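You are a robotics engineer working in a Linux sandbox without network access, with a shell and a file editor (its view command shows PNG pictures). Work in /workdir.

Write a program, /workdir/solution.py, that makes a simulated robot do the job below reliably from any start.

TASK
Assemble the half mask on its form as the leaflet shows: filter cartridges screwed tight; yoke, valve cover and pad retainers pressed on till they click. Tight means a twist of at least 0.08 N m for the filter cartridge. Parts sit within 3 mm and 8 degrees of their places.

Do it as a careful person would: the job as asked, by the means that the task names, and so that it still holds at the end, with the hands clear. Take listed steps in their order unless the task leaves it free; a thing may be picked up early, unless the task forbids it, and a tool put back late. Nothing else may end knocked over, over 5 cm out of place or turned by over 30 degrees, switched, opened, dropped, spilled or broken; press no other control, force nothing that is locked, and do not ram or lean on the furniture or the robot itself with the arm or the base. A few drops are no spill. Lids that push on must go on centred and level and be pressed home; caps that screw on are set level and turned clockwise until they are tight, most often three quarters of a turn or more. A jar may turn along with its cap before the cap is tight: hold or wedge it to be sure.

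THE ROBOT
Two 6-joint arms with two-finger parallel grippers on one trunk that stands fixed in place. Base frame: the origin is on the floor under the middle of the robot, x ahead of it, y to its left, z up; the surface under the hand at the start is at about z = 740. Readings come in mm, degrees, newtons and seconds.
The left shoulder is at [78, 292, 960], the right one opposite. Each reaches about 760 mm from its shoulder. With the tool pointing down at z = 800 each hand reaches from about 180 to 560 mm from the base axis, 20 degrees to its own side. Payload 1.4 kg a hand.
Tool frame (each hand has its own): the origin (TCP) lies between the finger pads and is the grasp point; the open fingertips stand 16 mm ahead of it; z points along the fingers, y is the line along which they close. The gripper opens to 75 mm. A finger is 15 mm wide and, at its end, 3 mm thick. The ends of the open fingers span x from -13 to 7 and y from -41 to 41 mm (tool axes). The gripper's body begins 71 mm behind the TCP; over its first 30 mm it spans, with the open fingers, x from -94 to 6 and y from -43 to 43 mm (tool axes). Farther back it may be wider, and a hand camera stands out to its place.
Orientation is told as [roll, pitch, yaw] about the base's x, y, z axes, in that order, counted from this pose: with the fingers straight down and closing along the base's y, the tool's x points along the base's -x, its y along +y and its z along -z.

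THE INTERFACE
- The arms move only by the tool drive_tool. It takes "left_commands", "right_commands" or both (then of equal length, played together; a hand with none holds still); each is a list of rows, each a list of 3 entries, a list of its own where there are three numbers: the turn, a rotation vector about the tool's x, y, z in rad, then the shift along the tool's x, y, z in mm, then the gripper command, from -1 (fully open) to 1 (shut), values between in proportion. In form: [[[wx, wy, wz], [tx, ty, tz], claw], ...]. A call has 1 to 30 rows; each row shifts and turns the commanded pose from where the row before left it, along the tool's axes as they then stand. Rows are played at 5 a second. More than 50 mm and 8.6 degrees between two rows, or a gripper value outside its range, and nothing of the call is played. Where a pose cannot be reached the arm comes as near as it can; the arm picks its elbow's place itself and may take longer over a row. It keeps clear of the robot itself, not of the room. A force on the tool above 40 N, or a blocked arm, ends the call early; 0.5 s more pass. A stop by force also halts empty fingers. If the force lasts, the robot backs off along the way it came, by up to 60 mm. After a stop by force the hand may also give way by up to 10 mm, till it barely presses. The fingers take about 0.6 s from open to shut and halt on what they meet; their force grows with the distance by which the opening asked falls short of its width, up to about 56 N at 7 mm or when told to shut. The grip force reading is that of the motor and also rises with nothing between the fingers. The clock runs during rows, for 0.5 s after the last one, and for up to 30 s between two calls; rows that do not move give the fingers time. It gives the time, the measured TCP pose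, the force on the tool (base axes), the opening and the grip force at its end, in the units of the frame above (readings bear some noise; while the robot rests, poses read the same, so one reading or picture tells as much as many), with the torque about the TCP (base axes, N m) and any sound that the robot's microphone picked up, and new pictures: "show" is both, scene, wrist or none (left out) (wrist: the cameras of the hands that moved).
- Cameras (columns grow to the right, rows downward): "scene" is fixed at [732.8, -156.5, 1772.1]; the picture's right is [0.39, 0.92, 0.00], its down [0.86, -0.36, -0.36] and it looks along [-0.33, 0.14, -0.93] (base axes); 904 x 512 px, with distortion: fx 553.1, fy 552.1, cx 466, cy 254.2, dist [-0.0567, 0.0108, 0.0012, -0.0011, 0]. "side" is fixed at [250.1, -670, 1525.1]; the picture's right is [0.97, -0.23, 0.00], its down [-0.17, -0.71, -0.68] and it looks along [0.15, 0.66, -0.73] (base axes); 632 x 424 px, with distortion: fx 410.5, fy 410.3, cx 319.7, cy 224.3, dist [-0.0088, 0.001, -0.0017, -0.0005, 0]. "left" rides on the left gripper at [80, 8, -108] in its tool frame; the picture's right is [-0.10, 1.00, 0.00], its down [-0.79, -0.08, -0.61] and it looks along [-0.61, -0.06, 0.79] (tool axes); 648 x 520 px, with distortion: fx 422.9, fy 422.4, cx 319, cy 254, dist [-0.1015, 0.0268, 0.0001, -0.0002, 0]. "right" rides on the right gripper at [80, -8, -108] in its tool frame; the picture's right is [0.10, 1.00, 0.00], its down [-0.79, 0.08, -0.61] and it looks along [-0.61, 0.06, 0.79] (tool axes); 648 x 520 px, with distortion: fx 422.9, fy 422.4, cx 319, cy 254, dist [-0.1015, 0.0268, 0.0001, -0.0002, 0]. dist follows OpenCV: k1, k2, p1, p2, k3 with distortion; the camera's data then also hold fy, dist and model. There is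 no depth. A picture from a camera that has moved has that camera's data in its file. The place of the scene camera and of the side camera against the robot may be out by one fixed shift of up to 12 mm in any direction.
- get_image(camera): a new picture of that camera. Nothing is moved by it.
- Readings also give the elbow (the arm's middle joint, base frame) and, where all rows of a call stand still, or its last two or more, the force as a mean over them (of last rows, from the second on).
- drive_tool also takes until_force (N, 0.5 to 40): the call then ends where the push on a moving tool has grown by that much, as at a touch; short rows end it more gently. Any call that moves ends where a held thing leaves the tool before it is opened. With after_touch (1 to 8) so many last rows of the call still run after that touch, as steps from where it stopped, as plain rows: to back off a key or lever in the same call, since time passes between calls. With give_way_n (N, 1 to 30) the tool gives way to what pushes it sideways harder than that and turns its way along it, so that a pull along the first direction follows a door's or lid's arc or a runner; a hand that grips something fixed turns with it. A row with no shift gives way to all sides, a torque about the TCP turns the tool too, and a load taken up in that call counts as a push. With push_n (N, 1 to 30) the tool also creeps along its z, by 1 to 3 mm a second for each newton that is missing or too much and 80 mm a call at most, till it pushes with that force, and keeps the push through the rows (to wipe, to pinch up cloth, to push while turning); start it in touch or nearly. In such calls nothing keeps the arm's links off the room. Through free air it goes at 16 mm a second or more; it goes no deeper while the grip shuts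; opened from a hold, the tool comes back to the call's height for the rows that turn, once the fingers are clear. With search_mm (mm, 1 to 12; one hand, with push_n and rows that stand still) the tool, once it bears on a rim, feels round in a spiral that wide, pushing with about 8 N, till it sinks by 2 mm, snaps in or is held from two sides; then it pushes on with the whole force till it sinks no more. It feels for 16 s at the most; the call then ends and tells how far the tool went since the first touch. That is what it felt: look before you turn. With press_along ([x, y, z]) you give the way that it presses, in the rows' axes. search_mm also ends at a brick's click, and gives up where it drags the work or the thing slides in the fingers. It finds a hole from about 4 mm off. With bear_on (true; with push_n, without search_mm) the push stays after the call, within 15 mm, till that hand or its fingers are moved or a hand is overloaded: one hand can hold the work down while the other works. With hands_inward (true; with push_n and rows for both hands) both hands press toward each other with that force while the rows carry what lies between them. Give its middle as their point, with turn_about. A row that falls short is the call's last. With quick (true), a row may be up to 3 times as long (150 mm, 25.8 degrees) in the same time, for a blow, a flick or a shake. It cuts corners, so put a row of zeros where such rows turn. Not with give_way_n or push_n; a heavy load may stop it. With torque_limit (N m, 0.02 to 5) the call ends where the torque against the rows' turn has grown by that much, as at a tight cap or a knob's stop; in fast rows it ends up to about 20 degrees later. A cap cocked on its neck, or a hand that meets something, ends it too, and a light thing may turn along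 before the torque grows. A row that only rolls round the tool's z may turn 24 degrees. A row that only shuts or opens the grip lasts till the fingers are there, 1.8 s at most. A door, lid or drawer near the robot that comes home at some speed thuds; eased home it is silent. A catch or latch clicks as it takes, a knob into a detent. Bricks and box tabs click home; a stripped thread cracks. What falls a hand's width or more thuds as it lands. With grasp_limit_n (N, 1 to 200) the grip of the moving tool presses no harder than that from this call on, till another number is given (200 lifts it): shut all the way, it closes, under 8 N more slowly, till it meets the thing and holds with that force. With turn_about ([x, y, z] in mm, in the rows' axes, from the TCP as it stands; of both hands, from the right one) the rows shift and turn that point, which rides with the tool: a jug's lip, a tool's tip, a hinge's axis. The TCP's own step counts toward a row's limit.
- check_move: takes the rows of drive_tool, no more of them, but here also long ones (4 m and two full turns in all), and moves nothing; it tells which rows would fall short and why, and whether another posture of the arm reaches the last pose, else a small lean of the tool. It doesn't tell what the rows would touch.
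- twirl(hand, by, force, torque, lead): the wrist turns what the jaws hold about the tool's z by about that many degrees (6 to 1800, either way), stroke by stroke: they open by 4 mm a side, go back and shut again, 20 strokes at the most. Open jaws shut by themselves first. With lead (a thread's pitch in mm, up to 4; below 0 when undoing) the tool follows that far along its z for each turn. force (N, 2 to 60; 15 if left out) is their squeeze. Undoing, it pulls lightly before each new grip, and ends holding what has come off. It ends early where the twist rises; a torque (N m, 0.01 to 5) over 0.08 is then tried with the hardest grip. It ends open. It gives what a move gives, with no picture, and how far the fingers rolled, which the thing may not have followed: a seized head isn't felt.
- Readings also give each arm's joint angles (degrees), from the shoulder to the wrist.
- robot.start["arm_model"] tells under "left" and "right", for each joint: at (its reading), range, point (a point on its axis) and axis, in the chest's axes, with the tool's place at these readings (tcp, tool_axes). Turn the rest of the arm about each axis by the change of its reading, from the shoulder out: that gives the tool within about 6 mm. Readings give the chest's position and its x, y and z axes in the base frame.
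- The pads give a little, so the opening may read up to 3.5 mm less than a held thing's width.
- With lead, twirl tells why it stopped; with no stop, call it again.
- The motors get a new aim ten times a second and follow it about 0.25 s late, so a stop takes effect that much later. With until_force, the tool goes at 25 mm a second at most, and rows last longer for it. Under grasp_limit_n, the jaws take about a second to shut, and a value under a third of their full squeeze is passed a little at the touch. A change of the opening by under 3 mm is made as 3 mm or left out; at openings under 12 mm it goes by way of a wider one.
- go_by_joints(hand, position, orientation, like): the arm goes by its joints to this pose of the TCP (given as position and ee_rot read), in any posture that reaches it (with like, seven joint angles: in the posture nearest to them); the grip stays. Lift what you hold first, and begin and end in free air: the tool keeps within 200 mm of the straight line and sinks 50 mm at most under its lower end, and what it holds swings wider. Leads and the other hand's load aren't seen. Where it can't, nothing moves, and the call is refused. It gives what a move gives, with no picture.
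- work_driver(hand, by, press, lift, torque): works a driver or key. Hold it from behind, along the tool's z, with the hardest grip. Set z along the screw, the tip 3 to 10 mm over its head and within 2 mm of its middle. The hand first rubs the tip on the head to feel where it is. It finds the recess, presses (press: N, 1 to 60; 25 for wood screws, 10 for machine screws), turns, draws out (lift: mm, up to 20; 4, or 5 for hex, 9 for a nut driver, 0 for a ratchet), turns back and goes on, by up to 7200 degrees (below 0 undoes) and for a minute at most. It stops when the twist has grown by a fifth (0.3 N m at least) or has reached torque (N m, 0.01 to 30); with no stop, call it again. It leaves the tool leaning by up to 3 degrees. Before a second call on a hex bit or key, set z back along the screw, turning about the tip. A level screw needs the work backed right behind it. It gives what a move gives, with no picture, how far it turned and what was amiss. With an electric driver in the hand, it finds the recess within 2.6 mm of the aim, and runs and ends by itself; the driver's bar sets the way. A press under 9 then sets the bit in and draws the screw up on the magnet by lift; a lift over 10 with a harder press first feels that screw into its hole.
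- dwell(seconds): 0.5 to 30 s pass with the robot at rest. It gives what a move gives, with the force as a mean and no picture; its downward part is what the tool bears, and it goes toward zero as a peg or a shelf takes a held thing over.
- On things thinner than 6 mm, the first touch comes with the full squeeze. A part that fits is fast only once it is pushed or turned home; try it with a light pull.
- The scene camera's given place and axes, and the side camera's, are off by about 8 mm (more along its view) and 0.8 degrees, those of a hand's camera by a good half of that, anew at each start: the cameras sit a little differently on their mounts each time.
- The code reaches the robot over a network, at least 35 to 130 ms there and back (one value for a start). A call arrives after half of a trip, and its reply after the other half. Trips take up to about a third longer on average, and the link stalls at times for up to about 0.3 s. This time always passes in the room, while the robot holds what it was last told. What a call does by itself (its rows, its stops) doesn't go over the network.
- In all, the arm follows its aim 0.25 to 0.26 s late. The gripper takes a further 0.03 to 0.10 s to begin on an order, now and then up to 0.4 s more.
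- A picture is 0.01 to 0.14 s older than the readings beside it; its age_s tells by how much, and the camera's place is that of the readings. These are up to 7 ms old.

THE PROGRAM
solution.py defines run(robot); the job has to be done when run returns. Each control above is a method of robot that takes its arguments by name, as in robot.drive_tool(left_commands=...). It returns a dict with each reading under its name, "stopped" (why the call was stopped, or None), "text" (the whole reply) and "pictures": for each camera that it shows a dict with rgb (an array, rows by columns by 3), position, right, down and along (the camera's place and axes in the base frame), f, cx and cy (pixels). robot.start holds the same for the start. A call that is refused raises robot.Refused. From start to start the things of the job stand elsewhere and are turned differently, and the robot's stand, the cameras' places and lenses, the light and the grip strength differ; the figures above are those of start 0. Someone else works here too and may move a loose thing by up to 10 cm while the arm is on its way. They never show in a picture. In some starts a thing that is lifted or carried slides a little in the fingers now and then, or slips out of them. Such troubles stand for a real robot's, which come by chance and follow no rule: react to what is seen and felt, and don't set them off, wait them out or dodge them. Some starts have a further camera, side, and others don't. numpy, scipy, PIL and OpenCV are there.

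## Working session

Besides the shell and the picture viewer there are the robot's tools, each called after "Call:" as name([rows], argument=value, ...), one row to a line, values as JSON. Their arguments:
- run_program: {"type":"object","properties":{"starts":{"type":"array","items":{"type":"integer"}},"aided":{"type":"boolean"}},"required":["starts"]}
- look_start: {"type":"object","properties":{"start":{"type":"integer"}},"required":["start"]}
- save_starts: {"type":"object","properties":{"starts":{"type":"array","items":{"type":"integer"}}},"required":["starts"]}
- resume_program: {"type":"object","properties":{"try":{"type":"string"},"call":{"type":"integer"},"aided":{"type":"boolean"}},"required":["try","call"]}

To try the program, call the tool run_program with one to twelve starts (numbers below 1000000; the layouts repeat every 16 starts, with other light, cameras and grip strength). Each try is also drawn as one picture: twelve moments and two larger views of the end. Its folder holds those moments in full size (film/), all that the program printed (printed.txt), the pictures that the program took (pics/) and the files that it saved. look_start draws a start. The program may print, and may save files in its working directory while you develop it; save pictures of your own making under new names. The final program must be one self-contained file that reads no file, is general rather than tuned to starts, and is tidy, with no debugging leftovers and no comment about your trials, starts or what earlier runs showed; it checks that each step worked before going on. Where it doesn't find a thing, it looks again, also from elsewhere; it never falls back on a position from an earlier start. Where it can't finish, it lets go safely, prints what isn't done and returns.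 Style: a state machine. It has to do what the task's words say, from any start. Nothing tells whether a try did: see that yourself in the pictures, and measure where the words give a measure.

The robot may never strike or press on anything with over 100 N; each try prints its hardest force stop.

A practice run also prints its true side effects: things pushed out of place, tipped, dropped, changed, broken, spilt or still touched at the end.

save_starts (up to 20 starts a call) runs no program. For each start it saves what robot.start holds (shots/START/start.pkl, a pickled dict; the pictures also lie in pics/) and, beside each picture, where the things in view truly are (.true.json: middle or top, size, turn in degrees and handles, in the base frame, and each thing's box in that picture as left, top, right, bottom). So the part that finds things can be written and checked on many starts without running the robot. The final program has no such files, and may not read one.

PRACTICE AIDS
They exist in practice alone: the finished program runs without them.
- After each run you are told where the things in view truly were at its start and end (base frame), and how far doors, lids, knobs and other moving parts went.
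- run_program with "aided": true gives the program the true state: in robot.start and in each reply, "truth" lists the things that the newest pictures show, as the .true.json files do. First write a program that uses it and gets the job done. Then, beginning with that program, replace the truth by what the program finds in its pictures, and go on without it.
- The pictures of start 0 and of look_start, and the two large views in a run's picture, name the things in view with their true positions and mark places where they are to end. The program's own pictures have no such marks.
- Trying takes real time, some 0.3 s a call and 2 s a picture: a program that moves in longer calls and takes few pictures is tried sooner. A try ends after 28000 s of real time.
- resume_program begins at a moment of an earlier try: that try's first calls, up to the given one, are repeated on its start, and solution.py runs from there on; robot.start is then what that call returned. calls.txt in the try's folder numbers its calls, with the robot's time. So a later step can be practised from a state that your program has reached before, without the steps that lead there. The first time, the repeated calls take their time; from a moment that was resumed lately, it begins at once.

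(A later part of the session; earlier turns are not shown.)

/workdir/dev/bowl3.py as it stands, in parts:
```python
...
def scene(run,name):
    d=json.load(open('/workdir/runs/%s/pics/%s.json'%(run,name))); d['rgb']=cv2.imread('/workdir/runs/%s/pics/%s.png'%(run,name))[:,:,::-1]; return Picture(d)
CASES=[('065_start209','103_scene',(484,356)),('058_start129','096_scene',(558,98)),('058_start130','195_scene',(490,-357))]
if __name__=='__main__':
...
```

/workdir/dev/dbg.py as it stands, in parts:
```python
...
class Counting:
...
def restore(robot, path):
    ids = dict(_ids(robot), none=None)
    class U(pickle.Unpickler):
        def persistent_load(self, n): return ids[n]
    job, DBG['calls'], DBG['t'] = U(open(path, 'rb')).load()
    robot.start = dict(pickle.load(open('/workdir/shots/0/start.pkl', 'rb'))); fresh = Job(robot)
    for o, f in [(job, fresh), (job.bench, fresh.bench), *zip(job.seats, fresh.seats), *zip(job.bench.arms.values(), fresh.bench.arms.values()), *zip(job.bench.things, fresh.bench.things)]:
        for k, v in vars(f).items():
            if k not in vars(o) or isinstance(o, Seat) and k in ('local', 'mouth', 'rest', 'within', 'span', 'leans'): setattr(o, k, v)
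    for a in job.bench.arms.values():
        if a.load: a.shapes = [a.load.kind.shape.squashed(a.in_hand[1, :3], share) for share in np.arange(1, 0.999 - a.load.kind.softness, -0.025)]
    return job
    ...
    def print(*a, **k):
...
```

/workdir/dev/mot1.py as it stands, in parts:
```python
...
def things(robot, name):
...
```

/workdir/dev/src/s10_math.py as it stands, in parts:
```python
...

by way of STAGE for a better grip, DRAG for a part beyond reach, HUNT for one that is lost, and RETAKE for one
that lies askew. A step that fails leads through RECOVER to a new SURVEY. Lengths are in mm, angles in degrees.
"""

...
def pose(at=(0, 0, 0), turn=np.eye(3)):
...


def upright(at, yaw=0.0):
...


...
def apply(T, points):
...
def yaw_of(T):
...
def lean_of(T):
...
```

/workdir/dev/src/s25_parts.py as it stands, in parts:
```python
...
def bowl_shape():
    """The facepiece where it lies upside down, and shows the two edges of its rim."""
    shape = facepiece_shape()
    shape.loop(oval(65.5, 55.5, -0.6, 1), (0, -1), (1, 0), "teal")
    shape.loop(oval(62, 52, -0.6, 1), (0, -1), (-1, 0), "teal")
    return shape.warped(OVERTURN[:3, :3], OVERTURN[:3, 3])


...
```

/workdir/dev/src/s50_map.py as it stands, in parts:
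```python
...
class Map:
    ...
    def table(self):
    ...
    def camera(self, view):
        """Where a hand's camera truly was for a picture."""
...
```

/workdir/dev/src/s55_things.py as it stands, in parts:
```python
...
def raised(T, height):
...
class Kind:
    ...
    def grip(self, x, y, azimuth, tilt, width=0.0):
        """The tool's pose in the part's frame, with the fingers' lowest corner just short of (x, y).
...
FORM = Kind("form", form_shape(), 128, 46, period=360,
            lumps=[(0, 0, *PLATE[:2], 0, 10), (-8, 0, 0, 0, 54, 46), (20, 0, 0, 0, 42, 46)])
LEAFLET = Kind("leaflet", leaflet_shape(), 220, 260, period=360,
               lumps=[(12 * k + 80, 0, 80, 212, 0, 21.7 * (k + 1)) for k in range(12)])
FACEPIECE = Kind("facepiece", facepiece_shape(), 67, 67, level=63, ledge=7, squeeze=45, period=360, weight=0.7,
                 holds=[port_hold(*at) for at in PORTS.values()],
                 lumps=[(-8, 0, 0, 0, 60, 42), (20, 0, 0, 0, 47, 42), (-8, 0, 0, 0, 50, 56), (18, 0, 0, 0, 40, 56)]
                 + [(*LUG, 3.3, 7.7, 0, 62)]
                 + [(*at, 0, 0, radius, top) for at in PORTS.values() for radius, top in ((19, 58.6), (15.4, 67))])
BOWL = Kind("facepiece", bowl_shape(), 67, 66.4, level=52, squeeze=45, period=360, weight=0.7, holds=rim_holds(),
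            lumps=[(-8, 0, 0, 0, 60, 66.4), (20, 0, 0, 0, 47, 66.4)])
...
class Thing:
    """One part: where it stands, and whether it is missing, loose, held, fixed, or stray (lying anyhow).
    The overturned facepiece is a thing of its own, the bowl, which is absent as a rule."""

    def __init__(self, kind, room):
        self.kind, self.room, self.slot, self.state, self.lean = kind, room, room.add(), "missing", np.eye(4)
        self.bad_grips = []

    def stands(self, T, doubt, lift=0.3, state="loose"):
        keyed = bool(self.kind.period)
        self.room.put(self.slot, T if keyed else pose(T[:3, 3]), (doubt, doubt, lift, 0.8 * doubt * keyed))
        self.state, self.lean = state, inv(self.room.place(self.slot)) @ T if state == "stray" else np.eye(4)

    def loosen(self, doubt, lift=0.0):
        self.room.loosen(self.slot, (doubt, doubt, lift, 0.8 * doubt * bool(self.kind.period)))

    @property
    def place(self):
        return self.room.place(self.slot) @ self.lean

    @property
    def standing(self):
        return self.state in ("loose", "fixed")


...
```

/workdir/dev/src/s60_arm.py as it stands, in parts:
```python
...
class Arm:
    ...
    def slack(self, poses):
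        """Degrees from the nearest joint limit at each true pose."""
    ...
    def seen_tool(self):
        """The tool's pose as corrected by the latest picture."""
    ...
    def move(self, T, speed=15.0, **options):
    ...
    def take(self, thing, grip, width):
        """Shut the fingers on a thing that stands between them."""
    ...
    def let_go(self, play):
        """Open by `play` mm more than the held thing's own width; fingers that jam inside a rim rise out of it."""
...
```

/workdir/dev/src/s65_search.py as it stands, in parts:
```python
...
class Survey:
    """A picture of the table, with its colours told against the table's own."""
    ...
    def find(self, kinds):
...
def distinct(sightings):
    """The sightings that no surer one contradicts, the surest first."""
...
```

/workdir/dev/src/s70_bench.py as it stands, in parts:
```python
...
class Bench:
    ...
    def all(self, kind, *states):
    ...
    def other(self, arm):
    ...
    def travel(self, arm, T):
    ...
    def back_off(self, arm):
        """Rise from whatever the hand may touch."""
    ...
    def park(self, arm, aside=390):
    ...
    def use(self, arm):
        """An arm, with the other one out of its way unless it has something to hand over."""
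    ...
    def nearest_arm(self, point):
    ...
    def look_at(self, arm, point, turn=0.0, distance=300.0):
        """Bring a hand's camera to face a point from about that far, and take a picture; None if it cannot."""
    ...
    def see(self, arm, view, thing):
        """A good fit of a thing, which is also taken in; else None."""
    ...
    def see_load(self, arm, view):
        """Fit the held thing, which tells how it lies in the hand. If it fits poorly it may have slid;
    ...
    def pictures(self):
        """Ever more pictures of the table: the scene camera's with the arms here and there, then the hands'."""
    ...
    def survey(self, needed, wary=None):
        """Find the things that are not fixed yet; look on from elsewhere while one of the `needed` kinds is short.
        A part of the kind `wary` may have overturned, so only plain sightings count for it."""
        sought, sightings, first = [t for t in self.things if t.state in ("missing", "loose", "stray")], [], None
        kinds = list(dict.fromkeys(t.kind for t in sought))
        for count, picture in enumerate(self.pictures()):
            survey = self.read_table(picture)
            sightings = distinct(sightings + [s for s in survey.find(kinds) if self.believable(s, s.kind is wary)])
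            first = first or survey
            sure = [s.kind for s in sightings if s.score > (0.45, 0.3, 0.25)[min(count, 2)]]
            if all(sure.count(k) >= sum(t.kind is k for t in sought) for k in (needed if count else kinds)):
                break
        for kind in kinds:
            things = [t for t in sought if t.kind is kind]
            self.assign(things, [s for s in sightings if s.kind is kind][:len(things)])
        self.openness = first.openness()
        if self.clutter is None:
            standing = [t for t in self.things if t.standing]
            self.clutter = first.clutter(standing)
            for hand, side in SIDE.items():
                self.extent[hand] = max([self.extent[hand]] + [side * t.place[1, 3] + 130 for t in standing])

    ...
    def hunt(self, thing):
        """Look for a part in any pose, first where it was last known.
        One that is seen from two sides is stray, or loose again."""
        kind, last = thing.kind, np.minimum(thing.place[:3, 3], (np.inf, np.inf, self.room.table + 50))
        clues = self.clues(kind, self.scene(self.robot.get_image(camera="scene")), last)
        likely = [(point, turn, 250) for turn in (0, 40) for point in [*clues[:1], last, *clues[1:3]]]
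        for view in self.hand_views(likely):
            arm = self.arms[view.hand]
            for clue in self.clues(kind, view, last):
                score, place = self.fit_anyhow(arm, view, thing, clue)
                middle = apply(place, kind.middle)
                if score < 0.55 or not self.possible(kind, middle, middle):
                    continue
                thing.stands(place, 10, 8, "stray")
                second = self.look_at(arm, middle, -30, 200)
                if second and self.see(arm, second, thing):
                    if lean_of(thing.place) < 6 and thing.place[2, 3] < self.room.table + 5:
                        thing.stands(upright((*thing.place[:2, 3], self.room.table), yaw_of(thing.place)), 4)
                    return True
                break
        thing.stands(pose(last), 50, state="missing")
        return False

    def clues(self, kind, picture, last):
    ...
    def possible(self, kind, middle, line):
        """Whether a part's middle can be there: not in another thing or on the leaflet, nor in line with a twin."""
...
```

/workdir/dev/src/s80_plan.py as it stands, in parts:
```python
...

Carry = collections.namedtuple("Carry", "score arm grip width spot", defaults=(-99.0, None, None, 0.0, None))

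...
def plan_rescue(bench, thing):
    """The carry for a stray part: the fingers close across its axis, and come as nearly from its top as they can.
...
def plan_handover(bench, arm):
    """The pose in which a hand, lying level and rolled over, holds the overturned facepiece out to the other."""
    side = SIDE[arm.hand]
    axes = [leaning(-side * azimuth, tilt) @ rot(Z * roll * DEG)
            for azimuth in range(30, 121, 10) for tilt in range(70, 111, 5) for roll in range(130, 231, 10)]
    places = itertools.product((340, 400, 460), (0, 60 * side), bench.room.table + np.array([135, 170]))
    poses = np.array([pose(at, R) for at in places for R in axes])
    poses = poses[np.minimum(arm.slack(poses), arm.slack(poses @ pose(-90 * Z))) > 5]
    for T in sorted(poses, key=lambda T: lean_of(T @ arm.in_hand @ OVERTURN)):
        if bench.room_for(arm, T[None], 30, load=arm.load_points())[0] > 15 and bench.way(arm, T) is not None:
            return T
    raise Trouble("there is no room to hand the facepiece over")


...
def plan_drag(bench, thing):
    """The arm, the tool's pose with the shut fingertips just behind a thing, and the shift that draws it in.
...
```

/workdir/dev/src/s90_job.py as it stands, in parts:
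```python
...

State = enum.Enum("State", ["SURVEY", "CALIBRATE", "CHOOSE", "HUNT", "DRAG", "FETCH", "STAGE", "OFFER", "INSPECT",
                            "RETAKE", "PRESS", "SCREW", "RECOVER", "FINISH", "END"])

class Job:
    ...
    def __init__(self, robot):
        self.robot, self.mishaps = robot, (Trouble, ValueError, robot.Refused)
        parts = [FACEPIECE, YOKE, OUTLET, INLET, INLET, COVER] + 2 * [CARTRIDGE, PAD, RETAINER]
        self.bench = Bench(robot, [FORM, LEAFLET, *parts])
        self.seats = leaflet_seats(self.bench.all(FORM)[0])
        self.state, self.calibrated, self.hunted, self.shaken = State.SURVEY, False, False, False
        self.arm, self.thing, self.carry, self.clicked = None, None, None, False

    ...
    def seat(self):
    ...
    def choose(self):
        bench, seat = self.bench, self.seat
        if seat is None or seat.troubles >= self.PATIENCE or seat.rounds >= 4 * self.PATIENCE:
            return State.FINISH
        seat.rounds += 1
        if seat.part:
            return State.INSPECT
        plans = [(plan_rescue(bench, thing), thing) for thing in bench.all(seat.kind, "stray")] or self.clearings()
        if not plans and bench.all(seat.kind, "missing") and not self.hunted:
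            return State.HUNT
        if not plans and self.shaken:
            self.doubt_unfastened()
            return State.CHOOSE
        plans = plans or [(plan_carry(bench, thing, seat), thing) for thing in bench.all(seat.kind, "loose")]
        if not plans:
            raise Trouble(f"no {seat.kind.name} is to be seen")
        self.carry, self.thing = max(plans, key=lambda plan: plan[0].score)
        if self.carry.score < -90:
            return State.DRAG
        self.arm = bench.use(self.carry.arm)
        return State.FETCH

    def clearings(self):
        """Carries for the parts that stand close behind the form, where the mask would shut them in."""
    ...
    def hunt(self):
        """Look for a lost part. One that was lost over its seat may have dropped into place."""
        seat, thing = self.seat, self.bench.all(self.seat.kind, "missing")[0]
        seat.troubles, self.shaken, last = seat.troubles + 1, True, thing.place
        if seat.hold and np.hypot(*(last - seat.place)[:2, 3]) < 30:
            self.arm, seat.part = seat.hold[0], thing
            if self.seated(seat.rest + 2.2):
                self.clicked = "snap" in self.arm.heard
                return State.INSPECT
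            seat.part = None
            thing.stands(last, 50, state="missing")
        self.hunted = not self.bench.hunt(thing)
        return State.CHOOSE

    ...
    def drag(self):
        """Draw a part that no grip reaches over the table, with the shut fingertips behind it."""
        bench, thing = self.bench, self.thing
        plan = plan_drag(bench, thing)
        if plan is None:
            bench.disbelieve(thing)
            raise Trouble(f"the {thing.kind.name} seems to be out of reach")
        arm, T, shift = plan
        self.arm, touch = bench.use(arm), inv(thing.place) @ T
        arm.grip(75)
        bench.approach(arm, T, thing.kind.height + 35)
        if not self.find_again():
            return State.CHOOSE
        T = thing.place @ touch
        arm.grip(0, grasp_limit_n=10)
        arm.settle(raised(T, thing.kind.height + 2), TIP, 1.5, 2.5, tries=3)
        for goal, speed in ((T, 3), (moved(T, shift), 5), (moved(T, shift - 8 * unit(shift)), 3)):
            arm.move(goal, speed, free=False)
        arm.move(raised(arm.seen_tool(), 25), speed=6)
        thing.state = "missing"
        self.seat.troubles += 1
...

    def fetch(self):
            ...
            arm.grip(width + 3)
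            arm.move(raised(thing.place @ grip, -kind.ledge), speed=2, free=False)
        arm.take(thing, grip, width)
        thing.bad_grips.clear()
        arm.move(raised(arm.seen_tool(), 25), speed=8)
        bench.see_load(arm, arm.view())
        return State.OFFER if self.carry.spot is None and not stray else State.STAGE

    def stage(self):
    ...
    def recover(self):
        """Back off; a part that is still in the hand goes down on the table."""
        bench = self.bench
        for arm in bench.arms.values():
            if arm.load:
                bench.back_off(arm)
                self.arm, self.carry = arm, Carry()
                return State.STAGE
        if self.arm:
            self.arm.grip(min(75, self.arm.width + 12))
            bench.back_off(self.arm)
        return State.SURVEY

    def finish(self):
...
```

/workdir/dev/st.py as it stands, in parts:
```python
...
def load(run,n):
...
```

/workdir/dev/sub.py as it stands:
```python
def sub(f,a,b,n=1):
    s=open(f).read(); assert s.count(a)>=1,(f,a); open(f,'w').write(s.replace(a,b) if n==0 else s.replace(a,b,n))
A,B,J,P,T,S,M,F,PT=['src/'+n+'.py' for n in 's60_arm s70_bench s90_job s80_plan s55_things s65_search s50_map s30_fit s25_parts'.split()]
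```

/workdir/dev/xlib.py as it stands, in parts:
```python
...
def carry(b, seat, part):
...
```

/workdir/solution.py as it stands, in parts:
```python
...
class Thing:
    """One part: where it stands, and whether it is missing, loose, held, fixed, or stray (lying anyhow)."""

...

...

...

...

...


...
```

```bash
cd /workdir/dev; python - <<'E'
from sub import *
sub(T,'''    """One part: where it stands, and whether it is missing, loose, held, fixed, or stray (lying anyhow).
    The overturned facepiece is a thing of its own, the bowl, which is absent as a rule."""''',
'''    """One part: where it stands, and whether it is missing, loose, held, fixed, or stray (lying anyhow)."""''')
sub(PT,'''    """The facepiece where it lies upside down, and shows the two edges of its rim."""''','''    """The facepiece where it lies upside down, like a bowl, and shows the two edges of its rim."""''')
sub(B,'''        sought, sightings, first = [t for t in self.things if t.state in ("missing", "loose", "stray")], [], None
        kinds = list(dict.fromkeys(t.kind for t in sought))
''','''        sought = [t for t in self.things if t.state in ("missing", "loose", "stray") and t.kind is not BOWL]
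        kinds, sightings, first = list(dict.fromkeys(t.kind for t in sought)), [], None
''')
sub(B,'''        """Look for a part in any pose, first where it was last known.
        One that is seen from two sides is stray, or loose again."""
''','''        """Look for a part in any pose, first where it was last known."""
''')
sub(B,'''                if score < 0.55 or not self.possible(kind, middle, middle):
                    continue
                thing.stands(place, 10, 8, "stray")
                second = self.look_at(arm, middle, -30, 200)
                if second and self.see(arm, second, thing):
                    if lean_of(thing.place) < 6 and thing.place[2, 3] < self.room.table + 5:
                        thing.stands(upright((*thing.place[:2, 3], self.room.table), yaw_of(thing.place)), 4)
                    return True
                break
        thing.stands(pose(last), 50, state="missing")
        return False
''','''                if score >= 0.55 and self.possible(kind, middle, middle):
                    if self.confirm(arm, thing, place):
                        return True
                    break
        thing.stands(pose(last), 50, state="missing")
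        return False

    def hunt_bowl(self):
        """Look for the facepiece lying upside down."""
        for picture in self.pictures():
            for sighting in distinct(Survey(picture, self.room.table).find([BOWL]))[:1]:
                if self.confirm(self.nearest_arm(sighting.place[:3, 3]), self.all(BOWL)[0], sighting.place):
                    return True
        return False

    def confirm(self, arm, thing, place):
        """Whether a close look from another side also shows a thing in a pose. It is then stray, or loose again."""
        view = self.look_at(arm, apply(place, thing.kind.middle), -30, max(200, 4 * thing.kind.radius))
        thing.stands(place, 10, 8, "stray")
        if not (view and self.see(arm, view, thing)):
            thing.state = "missing"
        elif lean_of(thing.place) < 6 and thing.place[2, 3] < self.room.table + 5:
            thing.stands(upright((*thing.place[:2, 3], self.room.table), yaw_of(thing.place)), 4)
        return thing.state != "missing"
''')
sub(J,'''State = enum.Enum("State", ["SURVEY", "CALIBRATE", "CHOOSE", "HUNT", "DRAG", "FETCH", "STAGE", "OFFER", "INSPECT",
                            "RETAKE", "PRESS", "SCREW", "RECOVER", "FINISH", "END"])''',
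'''State = enum.Enum("State", ["SURVEY", "CALIBRATE", "CHOOSE", "HUNT", "DRAG", "FETCH", "PRESENT", "YIELD", "STAGE",
                            "OFFER", "INSPECT", "RETAKE", "PRESS", "SCREW", "RECOVER", "FINISH", "END"])'''.replace('YIELD','RELEASE'))
sub(J,'[FORM, LEAFLET, *parts]','[FORM, LEAFLET, *parts, BOWL]')
sub(J,'''        plans = [(plan_rescue(bench, thing), thing) for thing in bench.all(seat.kind, "stray")] or self.clearings()
''','''        strays = bench.all(seat.kind, "stray") or bench.all(BOWL, "loose", "stray")
        plans = [(plan_rescue(bench, thing), thing) for thing in strays] or self.clearings()
''')
sub(J,'''        self.hunted = not self.bench.hunt(thing)
''','''        self.hunted = not (seat.kind is FACEPIECE and self.bench.hunt_bowl() or self.bench.hunt(thing))
''')
sub(J,'''        plan = plan_drag(bench, thing)
''','''        plan = None if any(arm.load for arm in bench.arms.values()) else plan_drag(bench, thing)
''')
sub(J,'''            arm.move(raised(thing.place @ grip, -kind.ledge), speed=2, free=False)
        arm.take(thing, grip, width)
        thing.bad_grips.clear()
        arm.move(raised(arm.seen_tool(), 25), speed=8)
        bench.see_load(arm, arm.view())
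        return State.OFFER if self.carry.spot is None and not stray else State.STAGE
''','''            arm.move(thing.place @ raised(grip, -kind.ledge), speed=2, free=False)
        arm.take(thing, grip, width)
        thing.bad_grips.clear()
        if bench.other(arm).load:
            return State.RELEASE
        arm.move(raised(arm.seen_tool(), 25), speed=8)
        if kind is BOWL:
            return State.PRESENT
        bench.see_load(arm, arm.view())
        return State.OFFER if self.carry.spot is None and not stray else State.STAGE

    def present(self):
        """Roll the overturned facepiece over in the air, so that the other hand can take it by a port."""
        bench, arm = self.bench, self.arm
        bench.travel(arm, plan_handover(bench, arm))
        bench.all(FACEPIECE)[0].stands(arm.tool @ arm.in_hand @ OVERTURN, 8, 8, "stray")
        return State.CHOOSE

    def release(self):
        """The hand that held the facepiece out lets go of it and withdraws."""
        bench, arm, giver = self.bench, self.arm, self.bench.other(self.arm)
        giver.load.state = "missing"
        giver.let_go(20)
        arm.move(raised(arm.seen_tool(), 25), speed=5)
        giver.move(giver.seen_tool() @ pose(-WITHDRAWAL * Z), speed=10)
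        bench.park(giver)
        bench.see_load(arm, arm.view())
        return State.STAGE
''')
sub(P,'arm.slack(poses @ pose(-90 * Z))','arm.slack(poses @ pose(-WITHDRAWAL * Z))')
sub(P,'''Carry = collections''','''WITHDRAWAL = 90.0  # how far a hand draws back after a hand-over
Carry = collections''')
sub(J,'''        """Back off; a part that is still in the hand goes down on the table."""
        bench = self.bench
        for arm in bench.arms.values():
            if arm.load:
                bench.back_off(arm)
                self.arm, self.carry = arm, Carry()
                return State.STAGE
        if self.arm:
            self.arm.grip(min(75, self.arm.width + 12))
            bench.back_off(self.arm)
        return State.SURVEY
''','''        """Back off; a part that is still in a hand goes down on the table."""
        bench = self.bench
        if self.arm and not self.arm.load:
            self.arm.grip(min(75, self.arm.width + 12))
            bench.back_off(self.arm)
        for arm in bench.arms.values():
            if arm.load:
                self.arm, self.carry = bench.use(arm), Carry()
                bench.back_off(arm)
                if arm.load.kind is BOWL:
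                    bench.all(FACEPIECE)[0].state = "missing"
                return State.STAGE
        return State.SURVEY
''')
sub('src/s10_math.py','''by way of STAGE for a better grip, DRAG for a part beyond reach, HUNT for one that is lost, and RETAKE for one
that lies askew. A step that fails leads through RECOVER to a new SURVEY. Lengths are in mm, angles in degrees.''',
'''by way of STAGE for a better grip, DRAG for a part beyond reach, HUNT for one that is lost, and RETAKE for one
that lies askew. An overturned facepiece is righted from hand to hand, through PRESENT and RELEASE.
A step that fails leads through RECOVER to a new SURVEY. Lengths are in mm, angles in degrees.''')
sub('dbg.py','''    for a in job.bench.arms.values():
        if a.load: a.shapes''','''    if not job.bench.all(BOWL): job.bench.things.append(Thing(BOWL, job.bench.room))
    for a in job.bench.arms.values():
        if a.load: a.shapes''')
E
cat > bowl4.py <<'E'
from bowl3 import *
for run,name,c in CASES:
    s=Survey(scene(run,name),740); print(run,[(x.kind is BOWL,round(x.score,2),x.place[:2,3].round(),round(yaw_of(x.place))) for x in s.find([BOWL,FACEPIECE])])
for n in (18,22,26,27,28,29):
    b,a,v=view('065_start209',n); v.pose=b.room.camera(v); s=Survey(v,b.room.table); print(n,[(x.kind is BOWL,round(x.score,2),x.place[:2,3].round(),round(yaw_of(x.place))) for x in s.find([BOWL,FACEPIECE])])
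r=[]
for run in sorted(glob.glob('/workdir/runs/06[26]_*')):
    f=os.path.basename(sorted(glob.glob(run+'/pics/*scene.png'))[1])[:-4]; r.append(max([x.score for x in Survey(scene(os.path.basename(run),f),740).find([BOWL])],default=0))
print(np.round(r,2))
E
python bowl4.py; grep -E "^==" ../runs/065_start209/log.txt | sed -n '5,14p' | cut -c1-80
```

```text
065_start209 [(True, np.float64(0.66), array([505., 344.]), -37), (True, np.float64(0.67), array([506., 344.]), -32), (False, np.float64(0.29), array([497., 343.]), 109), (False, np.float64(0.27), array([398., 121.]), -168)]
058_start129 [(True, np.float64(0.65), array([554., 103.]), 16), (True, np.float64(0.59), array([554., 102.]), 25), (False, np.float64(0.2), array([604., -49.]), 103), (False, np.float64(0.21), array([ 604., -173.]), -101)]
058_start130 [(True, np.float64(0.68), array([ 513., -364.]), 35), (True, np.float64(0.53), array([ 501., -366.]), -88), (False, np.float64(0.29), array([ 499., -352.]), 21), (False, np.float64(0.3), array([ 297., -401.]), 75)]
18 [(True, np.float64(0.3), array([471., 358.]), 93), (False, np.float64(0.23), array([452., 369.]), 77)]
22 [(True, np.float64(0.47), array([487., 351.]), -28), (False, np.float64(0.26), array([475., 348.]), 119)]
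26 [(True, np.float64(0.64), array([471., 361.]), -139), (True, np.float64(0.26), array([452., 340.]), -89), (False, np.float64(0.21), array([472., 361.]), -27)]
27 [(True, np.float64(0.47), array([480., 358.]), -40), (False, np.float64(0.22), array([470., 360.]), -44)]
28 [(True, np.float64(0.42), array([473., 350.]), -153)]
29 []
[0.36 0.39 0.35 0.34 0.43 0.38 0.44 0.31 0.3  0.4  0.44 0.31 0.39 0.41 0.42 0.47 0.44 0.43 0.44 0.33 0.23 0.4  0.42 0.46]
== c24 t58 wall 52 cpu 10 FETCH facepiece left | masfac:506,289,773/-43/0
== c47 t90 wall 76 cpu 11 STAGE facepiece left | masfac:506,289,773/-43/0 lea:81
== c54 t105 wall 90 cpu 11 CHOOSE facepiece left | masfac:506,289,773/-43/0 lea:
== c54 t105 wall 91 cpu 12 FETCH facepiece left | masfac:506,289,773/-43/0 lea:8
== c57 t113 wall 99 cpu 13 CHOOSE facepiece left | masfac:506,289,773/-43/0
== c57 t113 wall 100 cpu 14 FETCH facepiece left | masfac:506,289,773/-43/0
== c75 t136 wall 120 cpu 15 OFFER facepiece left | masfac:504,289,796/-43/0
== c76 t140 wall 124 cpu 16 RECOVER facepiece left | masfac:504,289,796/-43/0
== c77 t141 wall 125 cpu 16 SURVEY facepiece left | masfac:504,289,796/-43/0
== c82 t156 wall 140 cpu 19 CHOOSE facepiece left | 
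```

```bash
cd /workdir/dev; ls; wc -l src/*; cat build.sh
```

```text
P.json
aik.py
arg.txt
bak
base.py
bowl1.py
bowl2.py
bowl3.py
bowl4.py
build.sh
cal2.py
cal3.py
cal9.py
calib.py
calrep.py
cfg.py
cfg2.py
cfg3.py
cfg4.py
cfg5.py
d1.py
d2.py
d3.py
dbg.py
dbg_v1.py
drop.py
drop2.py
dv.py
dv2.py
e1.py
e2.py
e3.py
e4.py
e5.py
eq.py
eq2.py
eq3.py
eye1.py
eye2.py
form1.py
fp1.py
fp2.py
fp3.py
fp4.py
fp5.py
hand.pkl
hl.sh
ho1.py
kin.py
lg.sh
mont.py
mot0.py
mot1.py
off.py
p1.py
p7.py
pl.py
sag.pkl
shapes_dev.py
src
src_v1
st.py
sub.py
sv.py
t1.py
t10.py
t11.py
t12.py
t13.py
t14.py
t2.py
t20.py
t3.py
t4.py
t5.py
t6.py
t7.py
t8.py
t9.py
tr.py
vv.py
x0.py
x1.py
x10.py
x11.py
x12.py
x13.py
x14.py
x15.py
x16.py
x2.py
x3.py
x4.py
x5.py
x6.py
x7.py
x8.py
x9.py
xlib.py
y1.py
y10.py
y2.py
y3.py
y4.py
y5.py
y6.py
y7.py
y8.py
y9.py
    96 src/s10_math.py
   139 src/s20_shape.py
   170 src/s25_parts.py
   201 src/s30_fit.py
    57 src/s40_kinematics.py
    78 src/s50_map.py
   155 src/s55_things.py
   282 src/s60_arm.py
   167 src/s65_search.py
   396 src/s70_bench.py
   244 src/s80_plan.py
   486 src/s90_job.py
  2471 total
#!/bin/bash
# usage: build.sh extra.py ...   (concatenates src + extras)
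cd /workdir/dev; cat src/s*.py "$@" > ../solution.py; python -c "import ast;ast.parse(open('/workdir/solution.py').read())"
```

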